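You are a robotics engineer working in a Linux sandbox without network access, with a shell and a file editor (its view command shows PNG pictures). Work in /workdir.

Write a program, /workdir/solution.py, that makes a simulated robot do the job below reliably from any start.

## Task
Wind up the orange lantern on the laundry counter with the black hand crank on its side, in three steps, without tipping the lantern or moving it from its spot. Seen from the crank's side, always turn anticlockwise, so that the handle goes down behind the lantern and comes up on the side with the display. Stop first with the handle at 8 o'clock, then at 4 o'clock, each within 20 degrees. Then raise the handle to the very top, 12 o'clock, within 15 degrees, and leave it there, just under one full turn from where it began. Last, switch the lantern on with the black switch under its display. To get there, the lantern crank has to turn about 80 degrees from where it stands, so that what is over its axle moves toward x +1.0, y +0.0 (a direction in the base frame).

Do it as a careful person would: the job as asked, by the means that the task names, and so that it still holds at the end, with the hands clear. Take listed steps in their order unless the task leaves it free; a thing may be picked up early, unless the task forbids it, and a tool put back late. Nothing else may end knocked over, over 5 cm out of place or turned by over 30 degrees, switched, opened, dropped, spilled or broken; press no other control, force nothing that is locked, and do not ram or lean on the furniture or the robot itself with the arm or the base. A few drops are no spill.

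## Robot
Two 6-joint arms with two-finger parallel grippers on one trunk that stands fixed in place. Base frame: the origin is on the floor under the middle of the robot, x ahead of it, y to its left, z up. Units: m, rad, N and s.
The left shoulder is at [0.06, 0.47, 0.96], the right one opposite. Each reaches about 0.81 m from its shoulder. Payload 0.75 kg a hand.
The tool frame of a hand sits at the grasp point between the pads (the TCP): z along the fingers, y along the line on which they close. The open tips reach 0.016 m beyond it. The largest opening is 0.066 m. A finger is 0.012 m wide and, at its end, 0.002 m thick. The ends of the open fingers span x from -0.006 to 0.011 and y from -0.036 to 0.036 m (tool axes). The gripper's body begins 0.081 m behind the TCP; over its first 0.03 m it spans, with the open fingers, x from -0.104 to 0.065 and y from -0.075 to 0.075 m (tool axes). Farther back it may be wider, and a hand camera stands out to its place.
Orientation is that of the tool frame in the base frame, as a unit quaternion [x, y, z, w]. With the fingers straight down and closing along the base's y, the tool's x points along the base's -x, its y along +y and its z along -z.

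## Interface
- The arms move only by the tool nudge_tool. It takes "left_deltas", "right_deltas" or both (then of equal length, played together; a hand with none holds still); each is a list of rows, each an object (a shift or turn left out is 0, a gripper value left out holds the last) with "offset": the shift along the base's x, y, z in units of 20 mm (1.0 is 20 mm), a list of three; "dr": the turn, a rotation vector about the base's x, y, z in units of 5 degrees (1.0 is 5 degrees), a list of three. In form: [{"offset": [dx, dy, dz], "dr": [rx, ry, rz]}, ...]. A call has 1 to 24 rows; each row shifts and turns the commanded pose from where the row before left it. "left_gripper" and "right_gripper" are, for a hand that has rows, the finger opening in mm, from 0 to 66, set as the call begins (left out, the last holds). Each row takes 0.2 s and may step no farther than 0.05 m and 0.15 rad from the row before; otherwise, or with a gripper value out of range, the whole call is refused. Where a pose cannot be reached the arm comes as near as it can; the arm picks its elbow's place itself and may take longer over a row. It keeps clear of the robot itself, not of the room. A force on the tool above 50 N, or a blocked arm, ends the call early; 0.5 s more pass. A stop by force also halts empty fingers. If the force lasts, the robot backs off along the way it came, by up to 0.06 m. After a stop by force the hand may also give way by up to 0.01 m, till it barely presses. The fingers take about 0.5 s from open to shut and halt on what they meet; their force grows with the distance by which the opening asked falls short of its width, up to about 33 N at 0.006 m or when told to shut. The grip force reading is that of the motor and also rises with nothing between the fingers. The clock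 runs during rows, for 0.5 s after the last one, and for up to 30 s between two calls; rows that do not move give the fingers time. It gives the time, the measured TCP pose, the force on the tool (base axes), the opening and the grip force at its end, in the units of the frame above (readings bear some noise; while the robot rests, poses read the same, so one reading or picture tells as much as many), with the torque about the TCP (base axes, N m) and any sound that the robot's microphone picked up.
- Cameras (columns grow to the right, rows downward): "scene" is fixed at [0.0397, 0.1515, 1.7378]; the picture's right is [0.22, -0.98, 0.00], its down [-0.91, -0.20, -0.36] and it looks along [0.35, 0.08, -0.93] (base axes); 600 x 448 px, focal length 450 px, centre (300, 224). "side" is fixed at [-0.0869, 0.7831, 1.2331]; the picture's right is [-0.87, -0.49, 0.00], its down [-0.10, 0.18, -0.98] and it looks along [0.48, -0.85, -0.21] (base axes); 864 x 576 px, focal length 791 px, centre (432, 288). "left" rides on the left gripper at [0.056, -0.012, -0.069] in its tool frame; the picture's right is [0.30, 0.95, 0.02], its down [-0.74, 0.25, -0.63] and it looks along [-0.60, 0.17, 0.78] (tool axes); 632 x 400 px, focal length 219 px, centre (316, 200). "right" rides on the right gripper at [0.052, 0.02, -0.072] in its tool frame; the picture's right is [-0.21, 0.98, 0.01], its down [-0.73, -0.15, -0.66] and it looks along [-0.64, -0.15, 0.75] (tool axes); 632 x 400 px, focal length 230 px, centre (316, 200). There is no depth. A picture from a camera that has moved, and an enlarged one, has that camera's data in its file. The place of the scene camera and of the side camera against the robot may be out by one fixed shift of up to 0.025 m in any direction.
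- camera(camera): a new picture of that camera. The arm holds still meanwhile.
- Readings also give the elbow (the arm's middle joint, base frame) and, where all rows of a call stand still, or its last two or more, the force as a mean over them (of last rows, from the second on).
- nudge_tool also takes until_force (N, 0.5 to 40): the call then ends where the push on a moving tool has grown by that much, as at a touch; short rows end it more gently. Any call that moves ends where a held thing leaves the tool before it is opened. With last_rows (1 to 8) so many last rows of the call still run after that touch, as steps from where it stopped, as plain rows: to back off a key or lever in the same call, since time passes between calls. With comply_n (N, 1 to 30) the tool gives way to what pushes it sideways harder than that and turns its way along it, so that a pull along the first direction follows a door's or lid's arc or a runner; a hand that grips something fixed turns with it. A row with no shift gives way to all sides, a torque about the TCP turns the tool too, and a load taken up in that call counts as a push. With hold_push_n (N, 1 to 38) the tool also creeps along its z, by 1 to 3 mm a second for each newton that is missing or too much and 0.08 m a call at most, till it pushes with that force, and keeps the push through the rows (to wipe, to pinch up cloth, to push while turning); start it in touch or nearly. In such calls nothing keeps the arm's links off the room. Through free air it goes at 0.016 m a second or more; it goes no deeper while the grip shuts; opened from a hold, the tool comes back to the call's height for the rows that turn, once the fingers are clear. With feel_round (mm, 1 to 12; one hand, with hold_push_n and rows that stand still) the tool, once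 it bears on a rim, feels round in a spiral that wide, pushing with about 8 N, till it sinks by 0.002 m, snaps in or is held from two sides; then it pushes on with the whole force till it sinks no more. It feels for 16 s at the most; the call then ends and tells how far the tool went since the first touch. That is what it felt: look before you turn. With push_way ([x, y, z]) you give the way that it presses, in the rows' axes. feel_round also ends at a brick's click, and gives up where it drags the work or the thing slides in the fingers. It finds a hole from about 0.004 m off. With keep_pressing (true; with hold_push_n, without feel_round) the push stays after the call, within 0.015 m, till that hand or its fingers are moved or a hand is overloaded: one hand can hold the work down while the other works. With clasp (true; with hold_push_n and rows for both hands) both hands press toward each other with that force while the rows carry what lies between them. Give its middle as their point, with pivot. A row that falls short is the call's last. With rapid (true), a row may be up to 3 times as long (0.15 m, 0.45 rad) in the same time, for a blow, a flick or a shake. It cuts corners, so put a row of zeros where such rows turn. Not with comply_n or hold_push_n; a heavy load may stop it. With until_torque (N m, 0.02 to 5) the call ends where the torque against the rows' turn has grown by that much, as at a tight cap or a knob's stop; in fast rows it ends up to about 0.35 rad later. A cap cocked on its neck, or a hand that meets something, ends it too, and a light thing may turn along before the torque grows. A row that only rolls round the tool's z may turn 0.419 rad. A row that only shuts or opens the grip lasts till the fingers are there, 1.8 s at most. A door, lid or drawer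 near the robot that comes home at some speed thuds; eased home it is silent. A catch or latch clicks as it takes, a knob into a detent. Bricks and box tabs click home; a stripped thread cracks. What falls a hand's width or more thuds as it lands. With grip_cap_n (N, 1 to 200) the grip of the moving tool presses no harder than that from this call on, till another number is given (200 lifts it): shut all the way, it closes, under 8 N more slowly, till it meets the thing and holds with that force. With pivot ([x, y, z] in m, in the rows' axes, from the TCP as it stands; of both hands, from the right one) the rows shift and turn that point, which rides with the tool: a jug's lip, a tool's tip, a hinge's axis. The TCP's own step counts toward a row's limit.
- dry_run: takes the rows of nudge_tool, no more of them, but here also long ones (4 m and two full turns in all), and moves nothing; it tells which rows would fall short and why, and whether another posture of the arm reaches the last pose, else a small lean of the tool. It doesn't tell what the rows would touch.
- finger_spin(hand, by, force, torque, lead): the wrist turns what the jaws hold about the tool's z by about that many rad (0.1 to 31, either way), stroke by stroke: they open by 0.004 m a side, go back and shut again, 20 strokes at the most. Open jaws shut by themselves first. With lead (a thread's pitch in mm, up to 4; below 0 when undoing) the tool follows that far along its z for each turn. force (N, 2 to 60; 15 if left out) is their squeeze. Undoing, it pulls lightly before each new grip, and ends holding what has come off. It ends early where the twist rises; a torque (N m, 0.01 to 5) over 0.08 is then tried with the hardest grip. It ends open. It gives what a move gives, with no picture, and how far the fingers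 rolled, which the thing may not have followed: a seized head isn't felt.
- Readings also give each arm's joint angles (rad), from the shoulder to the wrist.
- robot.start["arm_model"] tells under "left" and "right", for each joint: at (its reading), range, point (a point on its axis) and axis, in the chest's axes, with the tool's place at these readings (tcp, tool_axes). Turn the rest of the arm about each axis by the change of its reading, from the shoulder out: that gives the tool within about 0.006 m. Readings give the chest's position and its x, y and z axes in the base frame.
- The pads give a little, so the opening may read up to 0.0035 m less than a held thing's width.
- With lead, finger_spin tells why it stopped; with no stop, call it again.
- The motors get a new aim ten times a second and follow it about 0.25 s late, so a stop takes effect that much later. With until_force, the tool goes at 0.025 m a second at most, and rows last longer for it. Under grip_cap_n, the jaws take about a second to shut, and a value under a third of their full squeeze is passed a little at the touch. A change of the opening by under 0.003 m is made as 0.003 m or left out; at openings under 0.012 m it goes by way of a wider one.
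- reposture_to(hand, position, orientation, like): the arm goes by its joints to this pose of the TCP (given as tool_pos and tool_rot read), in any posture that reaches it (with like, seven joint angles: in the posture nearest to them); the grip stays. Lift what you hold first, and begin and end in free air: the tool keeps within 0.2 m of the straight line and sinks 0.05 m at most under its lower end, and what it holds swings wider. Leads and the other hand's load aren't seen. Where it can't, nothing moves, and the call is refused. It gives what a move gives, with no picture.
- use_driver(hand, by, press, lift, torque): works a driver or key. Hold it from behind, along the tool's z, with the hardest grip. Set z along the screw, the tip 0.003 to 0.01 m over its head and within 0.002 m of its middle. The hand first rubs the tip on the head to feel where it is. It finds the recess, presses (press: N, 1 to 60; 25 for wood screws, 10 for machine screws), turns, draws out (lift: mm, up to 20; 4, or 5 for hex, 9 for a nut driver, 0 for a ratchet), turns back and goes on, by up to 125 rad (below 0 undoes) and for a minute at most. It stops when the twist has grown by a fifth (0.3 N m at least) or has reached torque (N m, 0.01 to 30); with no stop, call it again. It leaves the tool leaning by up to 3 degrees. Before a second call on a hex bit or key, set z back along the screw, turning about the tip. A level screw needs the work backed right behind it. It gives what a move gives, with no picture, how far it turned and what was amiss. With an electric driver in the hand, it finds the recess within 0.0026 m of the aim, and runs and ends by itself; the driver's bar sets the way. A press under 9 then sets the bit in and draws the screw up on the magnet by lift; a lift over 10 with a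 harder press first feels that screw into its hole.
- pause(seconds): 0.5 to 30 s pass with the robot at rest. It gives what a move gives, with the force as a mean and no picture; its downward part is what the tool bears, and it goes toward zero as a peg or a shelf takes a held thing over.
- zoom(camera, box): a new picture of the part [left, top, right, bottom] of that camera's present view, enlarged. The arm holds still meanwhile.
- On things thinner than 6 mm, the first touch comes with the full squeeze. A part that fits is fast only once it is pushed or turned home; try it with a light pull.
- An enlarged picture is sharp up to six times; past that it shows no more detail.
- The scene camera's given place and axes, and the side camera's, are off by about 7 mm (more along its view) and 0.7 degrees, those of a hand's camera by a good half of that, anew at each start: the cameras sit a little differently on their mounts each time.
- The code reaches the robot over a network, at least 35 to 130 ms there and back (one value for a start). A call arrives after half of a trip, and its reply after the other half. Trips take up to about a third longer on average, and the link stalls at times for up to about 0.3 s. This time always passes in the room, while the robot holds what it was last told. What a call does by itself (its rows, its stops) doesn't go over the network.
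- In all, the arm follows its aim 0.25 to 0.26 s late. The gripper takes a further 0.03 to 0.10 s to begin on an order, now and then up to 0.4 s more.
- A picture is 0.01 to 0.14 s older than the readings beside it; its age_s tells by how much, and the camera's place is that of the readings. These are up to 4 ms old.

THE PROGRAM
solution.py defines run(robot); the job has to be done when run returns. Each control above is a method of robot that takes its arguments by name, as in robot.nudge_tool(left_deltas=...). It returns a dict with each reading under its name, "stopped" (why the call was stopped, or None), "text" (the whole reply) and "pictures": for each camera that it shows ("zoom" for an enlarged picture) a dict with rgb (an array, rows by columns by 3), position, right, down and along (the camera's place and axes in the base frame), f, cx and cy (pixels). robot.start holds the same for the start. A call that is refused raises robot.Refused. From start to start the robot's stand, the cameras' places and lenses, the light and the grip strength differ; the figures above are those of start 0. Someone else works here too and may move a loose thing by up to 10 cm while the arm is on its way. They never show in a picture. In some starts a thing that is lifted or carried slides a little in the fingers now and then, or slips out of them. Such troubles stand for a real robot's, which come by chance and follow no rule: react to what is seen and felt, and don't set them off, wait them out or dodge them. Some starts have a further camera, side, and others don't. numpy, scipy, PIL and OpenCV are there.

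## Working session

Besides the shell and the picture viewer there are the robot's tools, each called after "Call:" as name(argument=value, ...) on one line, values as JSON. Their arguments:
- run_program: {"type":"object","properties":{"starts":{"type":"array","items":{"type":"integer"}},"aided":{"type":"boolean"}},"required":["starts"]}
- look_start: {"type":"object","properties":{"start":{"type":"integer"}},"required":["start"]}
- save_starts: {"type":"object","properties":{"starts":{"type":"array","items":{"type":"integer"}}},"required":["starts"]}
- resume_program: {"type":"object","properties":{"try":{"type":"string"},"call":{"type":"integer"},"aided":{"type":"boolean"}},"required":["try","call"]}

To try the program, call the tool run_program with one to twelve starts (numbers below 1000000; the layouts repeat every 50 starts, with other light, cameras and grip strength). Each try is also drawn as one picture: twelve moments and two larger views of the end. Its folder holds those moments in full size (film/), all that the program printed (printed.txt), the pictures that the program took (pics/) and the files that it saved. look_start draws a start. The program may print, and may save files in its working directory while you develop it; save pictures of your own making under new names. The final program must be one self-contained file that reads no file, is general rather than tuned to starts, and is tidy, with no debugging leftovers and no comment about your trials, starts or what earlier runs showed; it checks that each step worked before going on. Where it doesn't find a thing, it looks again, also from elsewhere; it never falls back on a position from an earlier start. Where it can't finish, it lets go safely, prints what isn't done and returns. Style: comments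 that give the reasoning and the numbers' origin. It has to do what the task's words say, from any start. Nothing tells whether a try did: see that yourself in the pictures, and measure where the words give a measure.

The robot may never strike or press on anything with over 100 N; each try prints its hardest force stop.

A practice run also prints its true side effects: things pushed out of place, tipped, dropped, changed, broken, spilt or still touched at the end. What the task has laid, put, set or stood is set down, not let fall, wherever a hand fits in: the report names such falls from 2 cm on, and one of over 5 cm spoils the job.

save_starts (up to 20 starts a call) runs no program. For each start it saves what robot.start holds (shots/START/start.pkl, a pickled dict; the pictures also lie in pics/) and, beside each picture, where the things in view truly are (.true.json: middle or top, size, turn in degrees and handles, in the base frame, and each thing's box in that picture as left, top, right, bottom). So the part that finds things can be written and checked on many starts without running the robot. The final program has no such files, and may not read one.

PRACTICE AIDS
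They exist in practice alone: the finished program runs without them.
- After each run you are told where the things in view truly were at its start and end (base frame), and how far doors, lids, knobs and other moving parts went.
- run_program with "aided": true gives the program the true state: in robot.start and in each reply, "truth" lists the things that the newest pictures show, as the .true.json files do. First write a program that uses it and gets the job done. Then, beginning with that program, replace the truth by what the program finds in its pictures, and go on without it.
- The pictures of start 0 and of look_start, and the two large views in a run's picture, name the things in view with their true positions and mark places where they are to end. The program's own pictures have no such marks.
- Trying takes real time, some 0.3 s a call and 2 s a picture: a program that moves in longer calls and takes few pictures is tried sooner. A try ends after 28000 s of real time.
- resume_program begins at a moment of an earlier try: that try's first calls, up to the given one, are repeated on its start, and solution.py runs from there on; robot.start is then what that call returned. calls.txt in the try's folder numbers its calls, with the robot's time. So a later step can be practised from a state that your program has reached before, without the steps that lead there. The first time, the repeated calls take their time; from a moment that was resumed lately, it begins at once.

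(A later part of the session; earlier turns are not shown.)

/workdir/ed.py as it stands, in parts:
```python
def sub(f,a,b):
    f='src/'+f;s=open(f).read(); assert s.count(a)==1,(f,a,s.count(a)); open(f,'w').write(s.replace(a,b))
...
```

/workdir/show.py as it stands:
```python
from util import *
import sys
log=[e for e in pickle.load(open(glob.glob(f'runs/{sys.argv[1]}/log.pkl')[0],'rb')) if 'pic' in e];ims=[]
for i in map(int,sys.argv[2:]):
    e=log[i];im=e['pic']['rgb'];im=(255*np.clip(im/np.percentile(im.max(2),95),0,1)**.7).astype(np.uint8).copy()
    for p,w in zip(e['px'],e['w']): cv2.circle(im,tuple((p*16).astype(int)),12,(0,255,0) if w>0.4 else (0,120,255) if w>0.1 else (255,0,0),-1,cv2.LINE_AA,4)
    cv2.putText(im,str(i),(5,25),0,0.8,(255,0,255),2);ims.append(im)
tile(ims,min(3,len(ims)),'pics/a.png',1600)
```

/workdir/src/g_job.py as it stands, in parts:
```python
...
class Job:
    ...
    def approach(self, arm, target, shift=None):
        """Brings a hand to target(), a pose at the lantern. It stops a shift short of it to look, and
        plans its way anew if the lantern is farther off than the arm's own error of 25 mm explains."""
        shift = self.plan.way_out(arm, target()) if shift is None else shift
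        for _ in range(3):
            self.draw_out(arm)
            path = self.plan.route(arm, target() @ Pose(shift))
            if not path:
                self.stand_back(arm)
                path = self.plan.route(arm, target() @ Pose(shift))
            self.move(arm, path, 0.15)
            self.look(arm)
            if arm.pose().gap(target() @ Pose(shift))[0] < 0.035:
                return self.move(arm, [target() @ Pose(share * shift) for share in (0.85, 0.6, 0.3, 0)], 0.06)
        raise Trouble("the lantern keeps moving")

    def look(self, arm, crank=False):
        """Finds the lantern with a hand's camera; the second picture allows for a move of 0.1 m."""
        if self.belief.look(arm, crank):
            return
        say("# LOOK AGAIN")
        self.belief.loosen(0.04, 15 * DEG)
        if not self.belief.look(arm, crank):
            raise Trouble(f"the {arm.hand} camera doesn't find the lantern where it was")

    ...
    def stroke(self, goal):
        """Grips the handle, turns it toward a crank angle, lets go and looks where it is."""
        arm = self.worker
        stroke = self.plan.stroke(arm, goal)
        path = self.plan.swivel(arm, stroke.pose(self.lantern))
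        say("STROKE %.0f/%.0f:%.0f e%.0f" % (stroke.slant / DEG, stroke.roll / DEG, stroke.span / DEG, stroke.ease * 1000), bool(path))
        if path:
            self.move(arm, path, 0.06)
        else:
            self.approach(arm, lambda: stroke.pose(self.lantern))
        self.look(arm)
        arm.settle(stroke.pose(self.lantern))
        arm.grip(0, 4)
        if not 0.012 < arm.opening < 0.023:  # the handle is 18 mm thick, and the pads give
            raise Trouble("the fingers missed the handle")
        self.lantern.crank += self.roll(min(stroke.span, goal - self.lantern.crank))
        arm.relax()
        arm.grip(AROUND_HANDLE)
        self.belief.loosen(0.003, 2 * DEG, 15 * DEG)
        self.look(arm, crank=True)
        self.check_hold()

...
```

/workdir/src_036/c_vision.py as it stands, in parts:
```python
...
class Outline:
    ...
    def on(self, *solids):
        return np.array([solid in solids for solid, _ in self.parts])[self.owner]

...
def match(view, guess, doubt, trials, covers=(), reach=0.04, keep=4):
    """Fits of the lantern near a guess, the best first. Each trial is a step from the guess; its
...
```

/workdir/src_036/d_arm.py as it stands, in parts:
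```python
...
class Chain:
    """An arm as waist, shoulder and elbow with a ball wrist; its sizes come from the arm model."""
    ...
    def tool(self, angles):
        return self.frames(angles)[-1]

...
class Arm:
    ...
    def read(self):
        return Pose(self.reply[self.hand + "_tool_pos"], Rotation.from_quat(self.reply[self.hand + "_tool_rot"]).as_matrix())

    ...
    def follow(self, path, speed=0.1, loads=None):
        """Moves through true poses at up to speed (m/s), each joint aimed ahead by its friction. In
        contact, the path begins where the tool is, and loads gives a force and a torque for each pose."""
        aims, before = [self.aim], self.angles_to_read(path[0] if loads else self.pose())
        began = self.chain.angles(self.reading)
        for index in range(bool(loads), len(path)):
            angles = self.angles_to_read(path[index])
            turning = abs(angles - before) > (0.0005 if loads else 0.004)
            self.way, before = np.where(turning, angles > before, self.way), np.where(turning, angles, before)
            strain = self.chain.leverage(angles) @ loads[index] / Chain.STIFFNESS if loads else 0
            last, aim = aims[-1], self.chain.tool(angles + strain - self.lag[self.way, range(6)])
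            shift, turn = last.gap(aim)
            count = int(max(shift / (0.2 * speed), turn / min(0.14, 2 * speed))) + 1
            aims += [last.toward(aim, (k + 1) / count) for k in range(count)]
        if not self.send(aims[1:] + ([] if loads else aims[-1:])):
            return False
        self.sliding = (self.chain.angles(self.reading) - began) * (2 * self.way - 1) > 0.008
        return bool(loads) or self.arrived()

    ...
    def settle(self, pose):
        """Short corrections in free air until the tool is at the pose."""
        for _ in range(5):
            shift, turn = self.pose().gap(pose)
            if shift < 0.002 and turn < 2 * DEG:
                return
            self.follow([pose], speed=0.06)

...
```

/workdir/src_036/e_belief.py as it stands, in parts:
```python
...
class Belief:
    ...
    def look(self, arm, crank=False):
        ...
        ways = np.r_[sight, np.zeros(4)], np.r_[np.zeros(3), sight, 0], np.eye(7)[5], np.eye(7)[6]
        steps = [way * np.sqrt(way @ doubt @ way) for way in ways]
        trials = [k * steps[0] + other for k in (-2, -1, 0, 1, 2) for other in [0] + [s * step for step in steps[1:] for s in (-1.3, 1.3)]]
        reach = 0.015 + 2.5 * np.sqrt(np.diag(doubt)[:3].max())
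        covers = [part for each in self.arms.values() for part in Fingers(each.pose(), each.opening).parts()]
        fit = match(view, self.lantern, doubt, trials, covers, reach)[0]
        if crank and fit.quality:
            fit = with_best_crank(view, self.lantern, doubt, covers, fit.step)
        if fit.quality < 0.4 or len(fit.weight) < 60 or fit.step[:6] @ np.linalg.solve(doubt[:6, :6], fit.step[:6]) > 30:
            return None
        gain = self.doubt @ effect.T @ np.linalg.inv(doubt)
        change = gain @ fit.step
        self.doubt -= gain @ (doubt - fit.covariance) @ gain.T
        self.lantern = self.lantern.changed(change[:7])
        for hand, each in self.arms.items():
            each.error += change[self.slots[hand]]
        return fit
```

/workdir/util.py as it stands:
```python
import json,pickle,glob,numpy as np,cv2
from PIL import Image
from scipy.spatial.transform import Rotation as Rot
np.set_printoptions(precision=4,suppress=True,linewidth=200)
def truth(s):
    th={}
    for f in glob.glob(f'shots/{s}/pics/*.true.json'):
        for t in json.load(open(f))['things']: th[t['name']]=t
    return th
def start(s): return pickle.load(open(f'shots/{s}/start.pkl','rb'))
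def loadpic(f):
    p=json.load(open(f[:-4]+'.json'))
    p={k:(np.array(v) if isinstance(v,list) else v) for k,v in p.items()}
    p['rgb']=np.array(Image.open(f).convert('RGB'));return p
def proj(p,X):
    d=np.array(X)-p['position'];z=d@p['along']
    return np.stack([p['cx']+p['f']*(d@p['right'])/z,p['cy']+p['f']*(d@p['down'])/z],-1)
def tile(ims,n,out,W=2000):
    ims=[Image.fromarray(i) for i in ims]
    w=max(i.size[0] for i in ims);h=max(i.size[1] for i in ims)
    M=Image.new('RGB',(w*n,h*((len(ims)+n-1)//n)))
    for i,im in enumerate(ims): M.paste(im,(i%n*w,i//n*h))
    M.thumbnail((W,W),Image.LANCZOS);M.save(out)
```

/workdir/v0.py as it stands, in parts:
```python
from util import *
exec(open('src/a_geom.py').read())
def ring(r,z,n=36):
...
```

Call:
run_program(starts=[13,7,8,18,9,28], aided=true)

```text
start 13: the program ran to its end; ended at 77 s after 46 calls; force stops 0; side effects: none; picture: runs/037_start13/film.png
truly, at the start (base frame, m): lantern crank middle [0.546, -0.074, 0.987], turned to 40.0 degrees (shut 0.0, open 360.0); lantern switch middle [0.454, -0.057, 0.925], turned to -10.0 degrees (shut -10.0, open 10.0); wind-up lantern middle [0.485, -0.095, 0.991], turned -141.0 degrees; canvas shoe middle [0.421, -0.443, 0.917], turned -8.0 degrees; shoe dryer button middle [0.519, -0.49, 0.9], slid to -0.0 (shut 0.0, open 0.003); hand towel middle [0.583, 0.37, 0.942], its own corners [[0.41, 0.362, 0.824], [0.732, 0.345, 0.814], [0.746, 0.36, 0.846], [0.433, 0.407, 0.825]], 12% lying open
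truly, at the end (base frame, m): lantern crank middle [0.543, -0.063, 0.987], turned to 40.2 degrees (shut 0.0, open 360.0); lantern switch middle [0.449, -0.072, 0.926], turned to 10.0 degrees (shut -10.0, open 10.0); wind-up lantern middle [0.49, -0.1, 0.991], turned -125.0 degrees; canvas shoe middle [0.421, -0.443, 0.917], turned -8.0 degrees; shoe dryer button middle [0.519, -0.49, 0.9], slid to -0.0 (shut 0.0, open 0.003); tea towel middle [0.711, 0.274, 1.194], its own corners [[0.567, 0.284, 1.091], [0.838, 0.246, 1.1], [0.85, 0.275, 1.093], [0.58, 0.302, 1.102]], 12% lying open; hand towel middle [0.583, 0.37, 0.942], its own corners [[0.41, 0.362, 0.824], [0.732, 0.345, 0.814], [0.746, 0.36, 0.846], [0.433, 0.407, 0.825]], 12% lying open
truly, parts that move: lantern crank turns from 0 (shut) to 360 (open) degrees: 40 at the start, 40 to 40.2 on the way, 40.2 at the end; lantern switch turns from -10 (shut) to 10 (open) degrees: -10 at the start, -10 to 10 on the way, 10 at the end; shoe dryer button slides from 0 (shut) to 3 (open) mm: -0 at the start, -0 to -0 on the way, -0 at the end; sewing drawer slides from 0 (shut) to 390 (open) mm: 0 at the start, 0 to 0 on the way, 0 at the end
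{'tilt': 0, 'back': 0, 'top': 40.2, 'shift': 7, 'yaw': 16.0, 't': 77.2} || crank 40.2 sw 10.0 d[ 5 -5] yaw +16 tilt 0 [] ['pressed 12 [-50.2  -2.4  60.5]']

start 7: the program ran to its end; ended at 80 s after 48 calls; force stops 0; side effects: none; picture: runs/037_start7/film.png
truly, at the start (base frame, m): lantern crank middle [0.446, 0.126, 0.996], turned to 40.0 degrees (shut 0.0, open 360.0); lantern switch middle [0.453, 0.032, 0.935], turned to -10.0 degrees (shut -10.0, open 10.0); wind-up lantern middle [0.483, 0.072, 1.001], turned -36.0 degrees; canvas shoe middle [0.461, -0.284, 0.927], turned -1.0 degrees; hand towel middle [0.521, 0.542, 0.951], its own corners [[0.35, 0.514, 0.834], [0.672, 0.536, 0.823], [0.683, 0.552, 0.855], [0.367, 0.561, 0.835]], 12% lying open
truly, at the end (base frame, m): lantern crank middle [0.446, 0.125, 0.996], turned to 40.0 degrees (shut 0.0, open 360.0); lantern switch middle [0.454, 0.032, 0.935], turned to 10.0 degrees (shut -10.0, open 10.0); wind-up lantern middle [0.483, 0.072, 1.001], turned -36.0 degrees; canvas shoe middle [0.461, -0.284, 0.927], turned -1.0 degrees; tea towel middle [0.66, 0.463, 1.204], its own corners [[0.516, 0.455, 1.101], [0.79, 0.451, 1.11], [0.798, 0.481, 1.102], [0.526, 0.475, 1.112]], 12% lying open; hand towel middle [0.521, 0.542, 0.951], its own corners [[0.35, 0.514, 0.834], [0.672, 0.536, 0.823], [0.683, 0.552, 0.855], [0.367, 0.561, 0.835]], 12% lying open
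truly, parts that move: lantern crank turns from 0 (shut) to 360 (open) degrees: 40 at the start, 40 to 40 on the way, 40 at the end; lantern switch turns from -10 (shut) to 10 (open) degrees: -10 at the start, -10 to 10 on the way, 10 at the end; sewing drawer slides from 0 (shut) to 390 (open) mm: 62.7 at the start, 62.7 to 62.7 on the way, 62.7 at the end
{'tilt': 0, 'back': 0, 'top': 40.0, 'shift': 1, 'yaw': 0, 't': 80.1} || crank 40.0 sw 10.0 d[0 0] yaw +0 tilt 0 [] ['pressed 15 [-50.7  -1.1  67.1]']

start 8: the program ran to its end; ended at 78 s after 42 calls; force stops 0; side effects: none; picture: runs/037_start8/film.png
truly, at the start (base frame, m): lantern crank middle [0.367, 0.098, 0.987], turned to 40.0 degrees (shut 0.0, open 360.0); lantern switch middle [0.359, 0.005, 0.925], turned to -10.0 degrees (shut -10.0, open 10.0); wind-up lantern middle [0.394, 0.04, 0.992], turned -45.0 degrees; canvas shoe middle [0.354, -0.327, 0.918], turned -3.0 degrees; shoe dryer middle [0.604, -0.266, 0.951], turned -96.0 degrees
truly, at the end (base frame, m): lantern crank middle [0.368, 0.099, 0.987], turned to 40.0 degrees (shut 0.0, open 360.0); lantern switch middle [0.359, 0.006, 0.926], turned to 10.0 degrees (shut -10.0, open 10.0); wind-up lantern middle [0.395, 0.04, 0.992], turned -46.0 degrees; canvas shoe middle [0.354, -0.327, 0.918], turned -3.0 degrees; tea towel middle [0.635, 0.403, 1.194], its own corners [[0.492, 0.416, 1.091], [0.762, 0.372, 1.1], [0.774, 0.4, 1.093], [0.505, 0.434, 1.102]], 12% lying open; shoe dryer middle [0.604, -0.266, 0.951], turned -96.0 degrees; hand towel middle [0.51, 0.502, 0.942], its own corners [[0.337, 0.499, 0.824], [0.658, 0.473, 0.814], [0.672, 0.487, 0.846], [0.36, 0.543, 0.825]], 12% lying open
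truly, parts that move: lantern crank turns from 0 (shut) to 360 (open) degrees: 40 at the start, 40 to 40 on the way, 40 at the end; lantern switch turns from -10 (shut) to 10 (open) degrees: -10 at the start, -10 to 10 on the way, 10 at the end; sewing drawer slides from 0 (shut) to 390 (open) mm: 35.3 at the start, 35.3 to 35.3 on the way, 35.3 at the end
{'tilt': 0, 'back': 0, 'top': 40.0, 'shift': 1, 'yaw': 1.0, 't': 78.1} || crank 40.0 sw 10.0 d[1 0] yaw -1 tilt 0 [] ['pressed 9 [-53.5  -0.9  57.9] ']

start 18: the program ran to its end; ended at 84 s after 46 calls; force stops 0; side effects: none; picture: runs/037_start18/film.png
truly, at the start (base frame, m): lantern crank middle [0.418, 0.114, 0.992], turned to 40.0 degrees (shut 0.0, open 360.0); lantern switch middle [0.419, 0.02, 0.93], turned to -10.0 degrees (shut -10.0, open 10.0); wind-up lantern middle [0.45, 0.058, 0.996], turned -40.0 degrees; canvas shoe middle [0.425, -0.281, 0.922], turned 0.0 degrees; hand towel middle [0.478, 0.547, 0.947], its own corners [[0.308, 0.516, 0.829], [0.629, 0.541, 0.819], [0.641, 0.558, 0.851], [0.324, 0.564, 0.83]], 12% lying open; tea towel middle [0.618, 0.469, 1.199], its own corners [[0.474, 0.459, 1.096], [0.748, 0.458, 1.105], [0.755, 0.487, 1.098], [0.484, 0.479, 1.107]], 12% lying open
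truly, at the end (base frame, m): lantern crank middle [0.419, 0.114, 0.992], turned to 40.0 degrees (shut 0.0, open 360.0); lantern switch middle [0.419, 0.02, 0.931], turned to 10.0 degrees (shut -10.0, open 10.0); wind-up lantern middle [0.451, 0.058, 0.996], turned -40.0 degrees; canvas shoe middle [0.425, -0.281, 0.922], turned 0.0 degrees; tea towel middle [0.618, 0.469, 1.199], its own corners [[0.474, 0.459, 1.096], [0.748, 0.458, 1.105], [0.755, 0.487, 1.098], [0.484, 0.479, 1.107]], 12% lying open; shoe dryer middle [0.691, -0.197, 0.955], turned -87.0 degrees; hand towel middle [0.478, 0.547, 0.947], its own corners [[0.308, 0.516, 0.829], [0.629, 0.541, 0.819], [0.641, 0.558, 0.851], [0.324, 0.564, 0.83]], 12% lying open
truly, parts that move: lantern crank turns from 0 (shut) to 360 (open) degrees: 40 at the start, 40 to 40 on the way, 40 at the end; lantern switch turns from -10 (shut) to 10 (open) degrees: -10 at the start, -10 to 10 on the way, 10 at the end; sewing drawer slides from 0 (shut) to 390 (open) mm: 55 at the start, 55 to 55 on the way, 55 at the end
{'tilt': 0, 'back': 0, 'top': 40.0, 'shift': 2, 'yaw': 0, 't': 84.2} || crank 40.0 sw 10.0 d[1 0] yaw +0 tilt 0 [] ['pressed 15 [-55.    0.2  54. ]']

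start 9: the program ran to its end; ended at 67 s after 36 calls; force stops 0; side effects: none; picture: runs/037_start9/film.png
truly, at the start (base frame, m): lantern crank middle [0.525, 0.051, 0.982], turned to 40.0 degrees (shut 0.0, open 360.0); lantern switch middle [0.455, -0.011, 0.921], turned to -10.0 degrees (shut -10.0, open 10.0); wind-up lantern middle [0.504, -0.01, 0.987], turned -89.0 degrees; canvas shoe middle [0.471, -0.35, 0.913], turned -3.0 degrees; hand towel middle [0.557, 0.474, 0.938], its own corners [[0.385, 0.451, 0.82], [0.707, 0.463, 0.809], [0.719, 0.479, 0.841], [0.403, 0.497, 0.821]], 12% lying open; shoe dryer button middle [0.573, -0.388, 0.896], slid to -0.0 (shut 0.0, open 0.003)
truly, at the end (base frame, m): lantern crank middle [0.525, 0.051, 0.982], turned to 40.0 degrees (shut 0.0, open 360.0); lantern switch middle [0.455, -0.012, 0.921], turned to 10.0 degrees (shut -10.0, open 10.0); wind-up lantern middle [0.504, -0.01, 0.987], turned -89.0 degrees; canvas shoe middle [0.471, -0.35, 0.913], turned -3.0 degrees; shoe dryer button middle [0.573, -0.388, 0.896], slid to -0.0 (shut 0.0, open 0.003); tea towel middle [0.693, 0.391, 1.19], its own corners [[0.549, 0.387, 1.087], [0.822, 0.375, 1.096], [0.831, 0.404, 1.089], [0.559, 0.407, 1.098]], 12% lying open
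truly, parts that move: lantern crank turns from 0 (shut) to 360 (open) degrees: 40 at the start, 40 to 40 on the way, 40 at the end; lantern switch turns from -10 (shut) to 10 (open) degrees: -10 at the start, -10 to 10 on the way, 10 at the end; shoe dryer button slides from 0 (shut) to 3 (open) mm: -0 at the start, -0 to -0 on the way, -0 at the end; sewing drawer slides from 0 (shut) to 390 (open) mm: 0 at the start, 0 to 0 on the way, 0 at the end
{'tilt': 0, 'back': 0, 'top': 40.0, 'shift': 0, 'yaw': 0, 't': 66.5} || crank 40.0 sw 10.0 d[0 0] yaw +0 tilt 0 [] ['pressed 3 [-54.5  -0.4  54.5] ']

start 28: the program ran to its end; ended at 72 s after 38 calls; force stops 0; side effects: none; picture: runs/037_start28/film.png
truly, at the start (base frame, m): lantern crank middle [0.505, 0.114, 0.99], turned to 40.0 degrees (shut 0.0, open 360.0); lantern switch middle [0.412, 0.104, 0.929], turned to -10.0 degrees (shut -10.0, open 10.0); wind-up lantern middle [0.452, 0.076, 0.995], turned -125.0 degrees; canvas shoe middle [0.455, -0.256, 0.921], turned 1.0 degrees; hand towel middle [0.486, 0.572, 0.945], its own corners [[0.316, 0.537, 0.827], [0.637, 0.571, 0.817], [0.647, 0.588, 0.849], [0.331, 0.585, 0.829]], 12% lying open; tea towel middle [0.627, 0.498, 1.197], its own corners [[0.484, 0.485, 1.095], [0.757, 0.491, 1.104], [0.764, 0.521, 1.096], [0.493, 0.505, 1.106]], 12% lying open; shoe dryer button middle [0.56, -0.287, 0.904], slid to -0.0 (shut 0.0, open 0.003)
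truly, at the end (base frame, m): lantern crank middle [0.505, 0.114, 0.99], turned to 40.0 degrees (shut 0.0, open 360.0); lantern switch middle [0.411, 0.104, 0.929], turned to 10.0 degrees (shut -10.0, open 10.0); wind-up lantern middle [0.452, 0.076, 0.995], turned -125.0 degrees; canvas shoe middle [0.455, -0.256, 0.921], turned 1.0 degrees; shoe dryer button middle [0.56, -0.287, 0.904], slid to -0.0 (shut 0.0, open 0.003); tea towel middle [0.627, 0.498, 1.197], its own corners [[0.484, 0.485, 1.095], [0.757, 0.491, 1.104], [0.764, 0.521, 1.096], [0.493, 0.505, 1.106]], 12% lying open; hand towel middle [0.486, 0.572, 0.945], its own corners [[0.316, 0.537, 0.827], [0.637, 0.571, 0.817], [0.647, 0.588, 0.849], [0.331, 0.585, 0.829]], 12% lying open
truly, parts that move: lantern crank turns from 0 (shut) to 360 (open) degrees: 40 at the start, 40 to 40 on the way, 40 at the end; lantern switch turns from -10 (shut) to 10 (open) degrees: -10 at the start, -10 to 10 on the way, 10 at the end; shoe dryer button slides from 0 (shut) to 3 (open) mm: -0 at the start, -0 to -0 on the way, -0 at the end; sewing drawer slides from 0 (shut) to 390 (open) mm: 0 at the start, 0 to 0 on the way, 0 at the end
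{'tilt': 0, 'back': 0, 'top': 40.0, 'shift': 0, 'yaw': 0, 't': 72.4} || crank 40.0 sw 10.0 d[0 0] yaw +0 tilt 0 [] ['pressed 3 [-55.1   1.7  55.6] ']
```

```bash
cd /workdir && grep -h -E '# (seat|held)' runs/037_*/trace.txt | cut -c1-120;  for s in 13 7; do echo == $s; sed -n '/# press /,/# pressed/p' runs/037_start$s/trace.txt | cut -c1-150 | grep -v '^   pic' | tail -16; done; grep -n -B6 -A3 'LOOK AGAIN' runs/035_start13/trace.txt | cut -c1-190
```

```text
# held 24.0 [-6.5, -3.7, 27.7] gap 0.06277796295735455
# seat [-0.2  1.3  1.1] || crank 40.0 sw -10.0 d[0 0] yaw +0 tilt 0
# held 18.0 [1.4, -1.2, 30.2] gap 0.0769698521337866
# seat [ 1.  -0.2  1.2] || crank 40.0 sw -10.0 d[1 0] yaw +0 tilt 0
# held 19.0 [0.5, 5.3, 31.6] gap 0.08008930847465515
# seat [1.1 0.4 0.4] || crank 40.0 sw -10.0 d[0 0] yaw +0 tilt 0
# held 18.0 [10.1, 14.7, 38.4] gap 0.08309864592444915
# seat [2.  0.3 0.7] || crank 40.0 sw -10.0 d[0 0] yaw +0 tilt 0
# held 24.0 [5.6, 4.4, 32.8] gap 0.06949992635571171
# seat [0. 2. 1.] || crank 40.0 sw -10.0 d[1 0] yaw -1 tilt 0
# held 22.0 [2.4, 3.8, 32.4] gap 0.07322381395618455
# seat [0.5 0.5 1.1] || crank 40.0 sw -10.0 d[0 0] yaw +0 tilt 0
== 13
 44.4 l 8  err [-1.2 -1.  -1.7] [ 0.4 -0.1 -0.3] F [-9 14  2] w 0.04 || crank 40.1 sw -10.0 d[ 2 -3] yaw +16 tilt 0
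 46.8 l 3 {'left_gripper': 0} err [-1.  -1.3 -2.8] [ 0.2 -0.2 -0.2] F [-7 10  2] w 0.0 || crank 40.1 sw -10.0 d[ 2 -3] yaw +16 tilt 0
 48.0 l 3  err [-0.2  0.8 -1. ] [-0.1  0.4 -0.1] F [-8 15  3] w 0.0 || crank 40.1 sw -10.0 d[ 2 -3] yaw +16 tilt 0
 49.9 l 2  err [-0.4  1.2 -1.5] [ 0.2  0.7 -0.2] F [-10  14   4] w 0.0 || crank 40.1 sw -10.0 d[ 2 -3] yaw +16 tilt 0
 50.6 r 1  err [ 0.  -0.  -0.1] [-0.   0.1  0.2] F [-11 -11  23] w 0.066 || crank 40.1 sw -10.0 d[ 2 -3] yaw +16 tilt 0
 51.6 l 2  err [-4.2 -0.6 -5.7] [ 0.7  0.5 -0.4] F [-16  20   2] w 0.0 || crank 40.1 sw -9.6 d[ 2 -3] yaw +16 tilt 0
 52.4 r 1  err [ 0.4 -0.2 -0. ] [-0.3  0.2  0.2] F [-11 -12  19] w 0.066 || crank 40.1 sw -9.6 d[ 2 -3] yaw +16 tilt 0
 53.4 l 2  err [-4.9 -1.7 -5. ] [ 0.5  0.4 -0.5] F [-18  22   2] w 0.0 || crank 40.1 sw -9.5 d[ 3 -4] yaw +16 tilt 0
 54.1 r 1  err [ 0.8 -1.1 -0.1] [-0.3  0.1  0.1] F [ -5 -10  23] w 0.066 || crank 40.1 sw -9.5 d[ 3 -4] yaw +16 tilt 0
 55.1 l 2  err [-5.6 -2.3 -5.6] [ 0.1  0.7 -0.4] F [-19  21   3] w 0.0 || crank 40.1 sw -9.3 d[ 3 -4] yaw +16 tilt 0
 55.9 r 1  err [ 1.7 -1.5 -0.3] [-0.1  0.1  0.3] F [ -5 -10  24] w 0.066 || crank 40.1 sw -9.3 d[ 3 -4] yaw +16 tilt 0
 56.8 l 2  err [-5.8 -2.8 -4.2] [ 0.1  0.3 -0.6] F [-21  22   2] w 0.0 || crank 40.1 sw -9.1 d[ 4 -5] yaw +16 tilt 0
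 57.6 r 1  err [ 2.2 -2.1 -0.3] [-0.2  0.   0.2] F [ 1 -9 25] w 0.066 || crank 40.1 sw -9.1 d[ 4 -5] yaw +16 tilt 0
NOTE None {'heard': 'click'}
 58.6 l 2  err [-0.1 -2.8  4.7] [-0.5 -0.6 -0.1] F [-15  17   4] w 0.0 || crank 40.1 sw 10.0 d[ 4 -5] yaw +16 tilt 0
# pressed 12 [-50.2  -2.4  60.5] || crank 40.1 sw 10.0 d[ 4 -5] yaw +16 tilt 0
== 7
 44.2 l 2  err [-0.  -0.6 -2.4] [0.1 0.2 0.1] F [  7 -22  -8] w 0.0 || crank 40.0 sw -10.0 d[-1  0] yaw +0 tilt 0
 45.2 l 2  err [-0.2  0.1 -1.1] [0.1 0.2 0.1] F [  7 -22  -8] w 0.0 || crank 40.0 sw -10.0 d[-1  0] yaw +0 tilt 0
 46.0 r 1  err [ 0.1 -0.  -0.1] [0.1 0.  0.1] F [-5 -5 28] w 0.0659 || crank 40.0 sw -10.0 d[-1  0] yaw +0 tilt 0
 46.9 l 2  err [-3.9 -3.1 -2.3] [ 0.3 -0.1 -0.4] F [  5 -23  -7] w 0.0 || crank 40.0 sw -9.9 d[-1  0] yaw +0 tilt 0
 47.7 r 1  err [ 0.1 -0.  -0.1] [0.1 0.  0.1] F [-4 -6 27] w 0.0659 || crank 40.0 sw -9.9 d[-1  0] yaw +0 tilt 0
 48.7 l 2  err [-4.7 -4.1 -0.4] [ 0.  0. -1.] F [  4 -26  -9] w 0.0 || crank 40.0 sw -9.7 d[-1  0] yaw +0 tilt 0
 49.4 r 1  err [ 0.1 -0.  -0.1] [0.1 0.  0.1] F [-9 -8 25] w 0.0659 || crank 40.0 sw -9.7 d[-1  0] yaw +0 tilt 0
 50.4 l 2  err [-5.2 -4.7 -0.7] [ 0.  0. -1.] F [  1 -27  -8] w 0.0 || crank 40.0 sw -9.5 d[-1  0] yaw +0 tilt 0
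 51.2 r 1  err [ 0.1 -0.  -0.1] [ 0. -0. -0.] F [-5 -8 25] w 0.0659 || crank 40.0 sw -9.5 d[0 0] yaw +0 tilt 0
 52.1 l 2  err [-5.7 -5.3 -0.8] [ 0.  -0.4 -1.2] F [ -2 -21 -10] w 0.0 || crank 40.0 sw -9.1 d[0 0] yaw +0 tilt 0
 52.9 r 1  err [ 0.1  0.  -0.1] [ 0.1  0.  -0.1] F [-7 -9 24] w 0.0659 || crank 40.0 sw -9.0 d[0 0] yaw +0 tilt 0
 53.9 l 2  err [-6.4 -5.8 -0.9] [-0.2 -0.3 -1.3] F [ -6 -22 -10] w 0.0 || crank 40.0 sw -8.8 d[0 0] yaw +0 tilt 0
 54.7 r 1  err [ 0.1  0.  -0.1] [ 0.1  0.  -0.1] F [-6 -9 23] w 0.0659 || crank 40.0 sw -8.7 d[0 0] yaw +0 tilt 0
NOTE None {'heard': 'click'}
 55.6 l 2  err [ 0.9 -0.3 10.9] [-0.7 -1.2 -0.4] F [ -2 -24  -4] w 0.0 || crank 40.0 sw 10.0 d[0 0] yaw +0 tilt 0
# pressed 15 [-50.7  -1.1  67.1] || crank 40.0 sw 10.0 d[0 0] yaw +0 tilt 0
41- 63.0 l 3 {'left_gripper': 40.0} err [ 0.5  0.3 -4.7] [-0.2  1.9  0.3] F [ 0  1 -1] w 0.0403 || crank 73.5 sw -10.0 d[ 1 -4] yaw +23 tilt 0
42-   pic 13 q0.43 n231 [-1.9  1.2 -0.1] [ 0.2 -0.3  0.2  1.7] crank 74.1 sup 0.35 130 chi 1 || crank 73.5 sw -10.0 d[ 1 -4] yaw +23 tilt 0
43-#   sweep q0.43 crank 74.1 sup 0.35 130 || crank 73.5 sw -10.0 d[ 1 -4] yaw +23 tilt 0
44-STROKE 54/94:15 e2 True
45- 66.7 l 5  err [0.2 0.3 1.3] [-0.3  0.3 -0. ] F [ 5 -4  5] w 0.0403 || crank 73.5 sw -10.0 d[ 1 -4] yaw +23 tilt 0
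46-   pic 14 q0.38 n155 [ 0.1 -0.3  0.8] [-0.1  0.1  0.1  0.2] crank 74.3 sup 0.35 133 chi 0 || crank 73.5 sw -10.0 d[ 1 -4] yaw +23 tilt 0
47:# LOOK AGAIN
48-   pic 15 q0.37 n154 [ 0.2 -0.8  0.9] [-0.2  0.1  0.3  0.2] crank 74.4 sup 0.34 132 chi 0 || crank 73.5 sw -10.0 d[ 1 -4] yaw +23 tilt 0
49-# TROUBLE the left camera doesn't find the lantern where it was
50- 69.7 l 4  err [0.1 0.3 0.5] [-0.2  0.4  0. ] F [-1  0  0] w 0.0403 || crank 73.5 sw -10.0 d[ 1 -4] yaw +23 tilt 0
```

```bash
cd /workdir && python show.py 035_start13 13 14 && python - <<'E'
import glob,re
import numpy as np
q=[]
for f in glob.glob('runs/03[0-7]_*/trace.txt')+glob.glob('runs/02[89]_*/trace.txt'):
    for l in open(f):
        m=re.match(r'\s+pic (\d+) q([\d.]+) n(\d+).*chi (\d+)',l)
        if m and int(m[1])>3: q.append((float(m[2]),int(m[3]),int(m[4]),int(m[1]),f.split('/')[1]))
q.sort();print(len(q));print(q[:30])
E
```

```text
836
[(0.37, 154, 0, 15, '035_start13'), (0.38, 155, 0, 14, '035_start13'), (0.41, 462, 1, 18, '031_start9'), (0.43, 231, 1, 13, '035_start13'), (0.44, 242, 2, 35, '035_start13'), (0.44, 260, 1, 34, '035_start13'), (0.45, 184, 0, 29, '035_start13'), (0.45, 464, 1, 20, '031_start9'), (0.46, 172, 1, 26, '031_start7'), (0.47, 217, 0, 33, '035_start13'), (0.48, 284, 0, 12, '035_start13'), (0.49, 256, 0, 28, '035_start13'), (0.49, 274, 0, 36, '035_start13'), (0.5, 208, 0, 30, '035_start13'), (0.5, 209, 0, 11, '031_start27'), (0.5, 227, 0, 32, '035_start13'), (0.5, 260, 0, 27, '035_start13'), (0.51, 196, 0, 31, '035_start13'), (0.52, 250, 3, 9, '031_start27'), (0.52, 307, 1, 16, '032_start14'), (0.53, 276, 0, 37, '035_start13'), (0.54, 182, 0, 23, '032_start2'), (0.54, 241, 1, 10, '031_start27'), (0.54, 303, 1, 9, '031_start7'), (0.54, 354, 0, 16, '033_start21'), (0.55, 286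, 0, 25, '035_start13'), (0.55, 343, 1, 16, '032_start11'), (0.55, 353, 1, 9, '033_start18'), (0.56, 297, 1, 23, '031_start7'), (0.56, 298, 1, 21, '031_start7')]
```

View /workdir/pics/a.png

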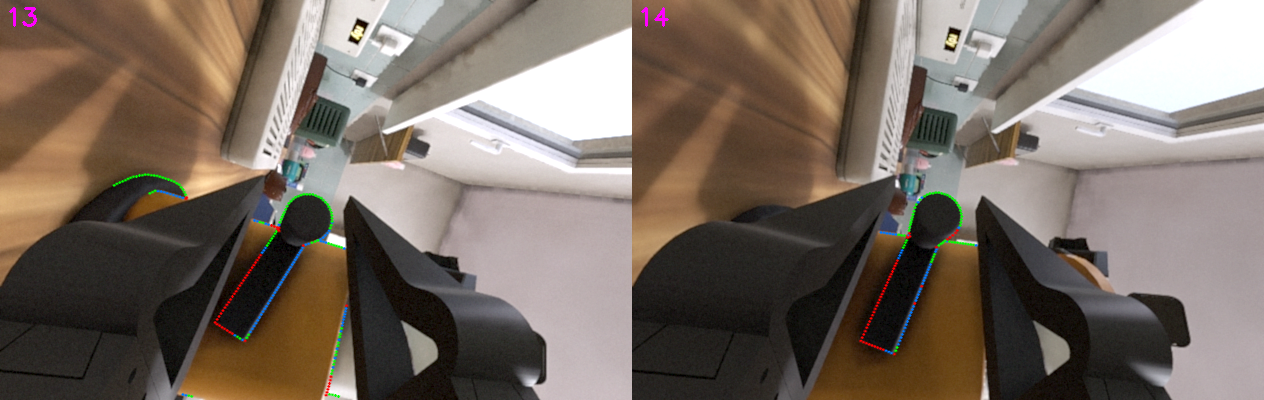

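```bash
cd /workdir && cat > e1.py <<'E'
from ed import *
g='g_job.py'
sub('e_belief.py','''    def look(self, arm, crank=False):
        """Finds the lantern with a hand's camera, near where it is believed to be. None if it is not."""''','''    def look(self, arm, crank=False, least=0.4):
        """Finds the lantern with a hand's camera, near where it is believed to be; with crank, the crank
        may be anywhere. None if the picture bears out less than the least share of its outline."""''')
sub('e_belief.py',"if fit.quality < 0.4 or","if fit.quality < least or")
sub(g,"def look(self, arm, crank=False):","def look(self, arm, crank=False, least=0.4):")
sub(g,"        if self.belief.look(arm, crank):\n","        if self.belief.look(arm, crank, least):\n")
sub(g,'''        self.look(arm)
        arm.settle(stroke''','''        self.look(arm, least=0.25)  # this near, the hand's shadow can hide half of the edges
        arm.settle(stroke''')
sub(g,"        self.look(arm, crank=True)\n        self.check","        self.look(arm, crank=True, least=0.25)\n        self.check")
sub('d_arm.py','''            strain = self.chain.leverage(angles) @ loads[index] / Chain.STIFFNESS if loads else 0
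            last, aim = aims[-1], self.chain.tool(angles + strain - self.lag[self.way, range(6)])
''','''            lead = -self.lag[self.way, range(6)]
            if loads:
                leverage = self.chain.leverage(angles)
                lead += leverage @ loads[index] / Chain.STIFFNESS
                # The robot gives up an aim that lies 0.1 m from the tool.
                lead /= max(1, np.linalg.norm(lead @ leverage[:, :3]) / 0.09)
            last, aim = aims[-1], self.chain.tool(angles + lead)
''')
s=open('src/a_geom.py').read()
open('src/a_geom.py','w').write('''"""Winds up the lantern by its crank in three steps, then switches it on.

A model of the lantern is fitted to the edges in the pictures, first from afar and then from the
hands, which also corrects the arms' readings. The right hand holds the lantern down by its cap.
The left hand turns the handle grip by grip, looks after each where it is, and presses the switch.
"""
'''+s)
E
python e1.py && ./mk.sh
```

```text
(no output)
```

Call:
run_program(starts=[13,9,7,28,63,59], aided=true)

```text
start 13: the program ran to its end; ended at 382 s after 216 calls; force stops 0; side effects: none; picture: runs/038_start13/film.png
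truly, at the start (base frame, m): lantern crank middle [0.546, -0.074, 0.987], turned to 40.0 degrees (shut 0.0, open 360.0); lantern switch middle [0.454, -0.057, 0.925], turned to -10.0 degrees (shut -10.0, open 10.0); wind-up lantern middle [0.485, -0.095, 0.991], turned -141.0 degrees; canvas shoe middle [0.421, -0.443, 0.917], turned -8.0 degrees; shoe dryer button middle [0.519, -0.49, 0.9], slid to -0.0 (shut 0.0, open 0.003); hand towel middle [0.583, 0.37, 0.942], its own corners [[0.41, 0.362, 0.824], [0.732, 0.345, 0.814], [0.746, 0.36, 0.846], [0.433, 0.407, 0.825]], 12% lying open
truly, at the end (base frame, m): lantern crank middle [0.527, -0.054, 0.994], turned to 356.0 degrees (shut 0.0, open 360.0); lantern switch middle [0.45, -0.059, 0.926], turned to 10.0 degrees (shut -10.0, open 10.0); wind-up lantern middle [0.483, -0.096, 0.991], turned -138.0 degrees; canvas shoe middle [0.421, -0.443, 0.917], turned -8.0 degrees; shoe dryer button middle [0.519, -0.49, 0.9], slid to -0.0 (shut 0.0, open 0.003); tea towel middle [0.711, 0.274, 1.194], its own corners [[0.567, 0.284, 1.091], [0.838, 0.246, 1.1], [0.85, 0.275, 1.093], [0.58, 0.302, 1.102]], 12% lying open; hand towel middle [0.583, 0.37, 0.942], its own corners [[0.41, 0.362, 0.824], [0.732, 0.345, 0.814], [0.746, 0.36, 0.846], [0.433, 0.407, 0.825]], 12% lying open
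truly, parts that move: lantern crank turns from 0 (shut) to 360 (open) degrees: 40 at the start, 40 to 356 on the way, 356 at the end; lantern switch turns from -10 (shut) to 10 (open) degrees: -10 at the start, -10 to 10 on the way, 10 at the end; shoe dryer button slides from 0 (shut) to 3 (open) mm: -0 at the start, -0 to -0 on the way, -0 at the end; sewing drawer slides from 0 (shut) to 390 (open) mm: 0 at the start, 0 to 0 on the way, 0 at the end
{'tilt': 0, 'back': 1.9, 'top': 356.0, 'shift': 4, 'yaw': 16.0, 't': 381.8} || crank 356.0 sw 10.0 d[-2 -1] yaw +3 tilt 0 [] ['pressed 12 [-48.6   3.8  61.1]']

start 9: the program ran to its end; ended at 360 s after 201 calls; force stops 0; side effects: none; picture: runs/038_start9/film.png
truly, at the start (base frame, m): lantern crank middle [0.525, 0.051, 0.982], turned to 40.0 degrees (shut 0.0, open 360.0); lantern switch middle [0.455, -0.011, 0.921], turned to -10.0 degrees (shut -10.0, open 10.0); wind-up lantern middle [0.504, -0.01, 0.987], turned -89.0 degrees; canvas shoe middle [0.471, -0.35, 0.913], turned -3.0 degrees; hand towel middle [0.557, 0.474, 0.938], its own corners [[0.385, 0.451, 0.82], [0.707, 0.463, 0.809], [0.719, 0.479, 0.841], [0.403, 0.497, 0.821]], 12% lying open; shoe dryer button middle [0.573, -0.388, 0.896], slid to -0.0 (shut 0.0, open 0.003)
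truly, at the end (base frame, m): lantern crank middle [0.501, 0.047, 0.99], turned to 349.9 degrees (shut 0.0, open 360.0); lantern switch middle [0.458, -0.014, 0.921], turned to 10.0 degrees (shut -10.0, open 10.0); wind-up lantern middle [0.507, -0.014, 0.987], turned -90.0 degrees; canvas shoe middle [0.471, -0.35, 0.913], turned -3.0 degrees; shoe dryer button middle [0.573, -0.388, 0.896], slid to -0.0 (shut 0.0, open 0.003); tea towel middle [0.693, 0.391, 1.19], its own corners [[0.549, 0.387, 1.087], [0.822, 0.375, 1.096], [0.831, 0.404, 1.089], [0.559, 0.407, 1.098]], 12% lying open; shoe dryer middle [0.74, -0.277, 0.946], turned -90.0 degrees
truly, parts that move: lantern crank turns from 0 (shut) to 360 (open) degrees: 40 at the start, 39.7 to 349.9 on the way, 349.9 at the end; lantern switch turns from -10 (shut) to 10 (open) degrees: -10 at the start, -10 to 10 on the way, 10 at the end; shoe dryer button slides from 0 (shut) to 3 (open) mm: -0 at the start, -0 to -0 on the way, -0 at the end; sewing drawer slides from 0 (shut) to 390 (open) mm: 0 at the start, 0 to 0 on the way, 0 at the end
{'tilt': 0, 'back': 0.3, 'top': 349.9, 'shift': 8, 'yaw': 6.0, 't': 359.9} || crank 349.9 sw 10.0 d[ 3 -4] yaw -1 tilt 0 [] ['pressed 3 [-54.8   0.3  52.5] ']

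start 7: the program ran to its end; ended at 264 s after 154 calls; force stops 0; side effects: none; picture: runs/038_start7/film.png
truly, at the start (base frame, m): lantern crank middle [0.446, 0.126, 0.996], turned to 40.0 degrees (shut 0.0, open 360.0); lantern switch middle [0.453, 0.032, 0.935], turned to -10.0 degrees (shut -10.0, open 10.0); wind-up lantern middle [0.483, 0.072, 1.001], turned -36.0 degrees; canvas shoe middle [0.461, -0.284, 0.927], turned -1.0 degrees; hand towel middle [0.521, 0.542, 0.951], its own corners [[0.35, 0.514, 0.834], [0.672, 0.536, 0.823], [0.683, 0.552, 0.855], [0.367, 0.561, 0.835]], 12% lying open
truly, at the end (base frame, m): lantern crank middle [0.431, 0.1, 1.004], turned to 355.0 degrees (shut 0.0, open 360.0); lantern switch middle [0.456, 0.028, 0.935], turned to 10.0 degrees (shut -10.0, open 10.0); wind-up lantern middle [0.483, 0.069, 1.001], turned -34.0 degrees; canvas shoe middle [0.461, -0.284, 0.927], turned -1.0 degrees; tea towel middle [0.66, 0.463, 1.204], its own corners [[0.516, 0.455, 1.101], [0.79, 0.451, 1.11], [0.798, 0.481, 1.102], [0.526, 0.475, 1.112]], 12% lying open; hand towel middle [0.521, 0.542, 0.951], its own corners [[0.35, 0.514, 0.834], [0.672, 0.536, 0.823], [0.683, 0.552, 0.855], [0.367, 0.561, 0.835]], 12% lying open
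truly, parts that move: lantern crank turns from 0 (shut) to 360 (open) degrees: 40 at the start, 40 to 355 on the way, 355 at the end; lantern switch turns from -10 (shut) to 10 (open) degrees: -10 at the start, -10 to 10 on the way, 10 at the end; sewing drawer slides from 0 (shut) to 390 (open) mm: 62.7 at the start, 62.7 to 62.7 on the way, 62.7 at the end; tweezers arm turns from 0 (shut) to 3 (open) degrees: -0 at the start, -0 to -0 on the way, -0 at the end; shoe dryer button slides from 0 (shut) to 3 (open) mm: -0 at the start, -0 to -0 on the way, -0 at the end
{'tilt': 0, 'back': 0.3, 'top': 355.0, 'shift': 3, 'yaw': 2.0, 't': 264.4} || crank 355.0 sw 10.0 d[ 0 -3] yaw +2 tilt 0 [] ['pressed 18 [-55.9   0.6  55. ]']

start 28: the program ran to its end; ended at 245 s after 135 calls; force stops 0; side effects: none; picture: runs/038_start28/film.png
truly, at the start (base frame, m): lantern crank middle [0.505, 0.114, 0.99], turned to 40.0 degrees (shut 0.0, open 360.0); lantern switch middle [0.412, 0.104, 0.929], turned to -10.0 degrees (shut -10.0, open 10.0); wind-up lantern middle [0.452, 0.076, 0.995], turned -125.0 degrees; canvas shoe middle [0.455, -0.256, 0.921], turned 1.0 degrees; hand towel middle [0.486, 0.572, 0.945], its own corners [[0.316, 0.537, 0.827], [0.637, 0.571, 0.817], [0.647, 0.588, 0.849], [0.331, 0.585, 0.829]], 12% lying open; tea towel middle [0.627, 0.498, 1.197], its own corners [[0.484, 0.485, 1.095], [0.757, 0.491, 1.104], [0.764, 0.521, 1.096], [0.493, 0.505, 1.106]], 12% lying open; shoe dryer button middle [0.56, -0.287, 0.904], slid to -0.0 (shut 0.0, open 0.003)
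truly, at the end (base frame, m): lantern crank middle [0.484, 0.128, 0.998], turned to 356.0 degrees (shut 0.0, open 360.0); lantern switch middle [0.411, 0.104, 0.929], turned to 10.0 degrees (shut -10.0, open 10.0); wind-up lantern middle [0.451, 0.076, 0.995], turned -124.0 degrees; canvas shoe middle [0.455, -0.256, 0.921], turned 1.0 degrees; tea towel middle [0.627, 0.498, 1.197], its own corners [[0.484, 0.485, 1.095], [0.757, 0.491, 1.104], [0.764, 0.521, 1.096], [0.493, 0.505, 1.106]], 12% lying open; hand towel middle [0.486, 0.572, 0.945], its own corners [[0.316, 0.537, 0.827], [0.637, 0.571, 0.817], [0.647, 0.588, 0.849], [0.331, 0.585, 0.829]], 12% lying open
truly, parts that move: lantern crank turns from 0 (shut) to 360 (open) degrees: 40 at the start, 39.8 to 356 on the way, 356 at the end; lantern switch turns from -10 (shut) to 10 (open) degrees: -10 at the start, -10 to 10 on the way, 10 at the end; shoe dryer button slides from 0 (shut) to 3 (open) mm: -0 at the start, -0 to -0 on the way, -0 at the end; sewing drawer slides from 0 (shut) to 390 (open) mm: 0 at the start, 0 to 0 on the way, 0 at the end
{'tilt': 0, 'back': 1.4, 'top': 356.0, 'shift': 1, 'yaw': 1.0, 't': 245.4} || crank 356.0 sw 10.0 d[-1  0] yaw +1 tilt 0 [] ['pressed 0 [-55.7   2.5  54. ] ']

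start 63: the program ran to its end; ended at 549 s after 327 calls; force stops 0; side effects: none; picture: runs/038_start63/film.png
truly, at the start (base frame, m): lantern crank middle [0.546, -0.074, 0.987], turned to 40.0 degrees (shut 0.0, open 360.0); lantern switch middle [0.454, -0.057, 0.925], turned to -10.0 degrees (shut -10.0, open 10.0); wind-up lantern middle [0.485, -0.095, 0.991], turned -141.0 degrees; canvas shoe middle [0.421, -0.443, 0.917], turned -8.0 degrees; shoe dryer button middle [0.519, -0.49, 0.9], slid to -0.0 (shut 0.0, open 0.003); hand towel middle [0.583, 0.37, 0.942], its own corners [[0.41, 0.362, 0.824], [0.732, 0.345, 0.814], [0.746, 0.36, 0.846], [0.433, 0.407, 0.825]], 12% lying open
truly, at the end (base frame, m): lantern crank middle [0.53, -0.059, 0.994], turned to 353.2 degrees (shut 0.0, open 360.0); lantern switch middle [0.454, -0.056, 0.926], turned to 10.0 degrees (shut -10.0, open 10.0); wind-up lantern middle [0.482, -0.097, 0.991], turned -146.0 degrees; canvas shoe middle [0.421, -0.443, 0.917], turned -8.0 degrees; shoe dryer button middle [0.519, -0.49, 0.9], slid to -0.0 (shut 0.0, open 0.003); tea towel middle [0.711, 0.274, 1.194], its own corners [[0.567, 0.284, 1.091], [0.838, 0.246, 1.1], [0.85, 0.275, 1.093], [0.58, 0.302, 1.102]], 12% lying open; hand towel middle [0.583, 0.37, 0.942], its own corners [[0.41, 0.362, 0.824], [0.732, 0.345, 0.814], [0.746, 0.36, 0.846], [0.433, 0.407, 0.825]], 12% lying open
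truly, parts that move: lantern crank turns from 0 (shut) to 360 (open) degrees: 40 at the start, 40 to 353.2 on the way, 353.2 at the end; lantern switch turns from -10 (shut) to 10 (open) degrees: -10 at the start, -10 to 10 on the way, 10 at the end; shoe dryer button slides from 0 (shut) to 3 (open) mm: -0 at the start, -0 to -0 on the way, -0 at the end; sewing drawer slides from 0 (shut) to 390 (open) mm: 0 at the start, 0 to 0 on the way, 0 at the end
Letting go: the crank doesn't turn
{'tilt': 0, 'back': 0.1, 'top': 353.2, 'shift': 5, 'yaw': 20.0, 't': 549.3} || crank 353.2 sw 10.0 d[-3 -2] yaw -5 tilt 0 [] ['pressed 9 [-53.6  -3.7  54.2] ']

start 59: the program ran to its end; ended at 270 s after 145 calls; force stops 0; side effects: none; picture: runs/038_start59/film.png
truly, at the start (base frame, m): lantern crank middle [0.525, 0.051, 0.982], turned to 40.0 degrees (shut 0.0, open 360.0); lantern switch middle [0.455, -0.011, 0.921], turned to -10.0 degrees (shut -10.0, open 10.0); wind-up lantern middle [0.504, -0.01, 0.987], turned -89.0 degrees; canvas shoe middle [0.471, -0.35, 0.913], turned -3.0 degrees; hand towel middle [0.557, 0.474, 0.938], its own corners [[0.385, 0.451, 0.82], [0.707, 0.463, 0.809], [0.719, 0.479, 0.841], [0.403, 0.497, 0.821]], 12% lying open
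truly, at the end (base frame, m): lantern crank middle [0.498, 0.052, 0.99], turned to 354.8 degrees (shut 0.0, open 360.0); lantern switch middle [0.454, -0.01, 0.921], turned to 10.0 degrees (shut -10.0, open 10.0); wind-up lantern middle [0.503, -0.009, 0.987], turned -88.0 degrees; canvas shoe middle [0.471, -0.35, 0.913], turned -3.0 degrees; tea towel middle [0.693, 0.391, 1.19], its own corners [[0.549, 0.387, 1.087], [0.822, 0.375, 1.096], [0.831, 0.404, 1.089], [0.559, 0.407, 1.098]], 12% lying open
truly, parts that move: lantern crank turns from 0 (shut) to 360 (open) degrees: 40 at the start, 40 to 354.8 on the way, 354.8 at the end; lantern switch turns from -10 (shut) to 10 (open) degrees: -10 at the start, -10 to 10 on the way, 10 at the end; shoe dryer button slides from 0 (shut) to 3 (open) mm: -0 at the start, -0 to -0 on the way, -0 at the end; sewing drawer slides from 0 (shut) to 390 (open) mm: 0 at the start, 0 to 0 on the way, 0 at the end
{'tilt': 0, 'back': 1.5, 'top': 354.8, 'shift': 2, 'yaw': 1.0, 't': 269.6} || crank 354.8 sw 10.0 d[-1  1] yaw +1 tilt 0 [] ['pressed 0 [-55.9  -0.4  54.5] ']
```

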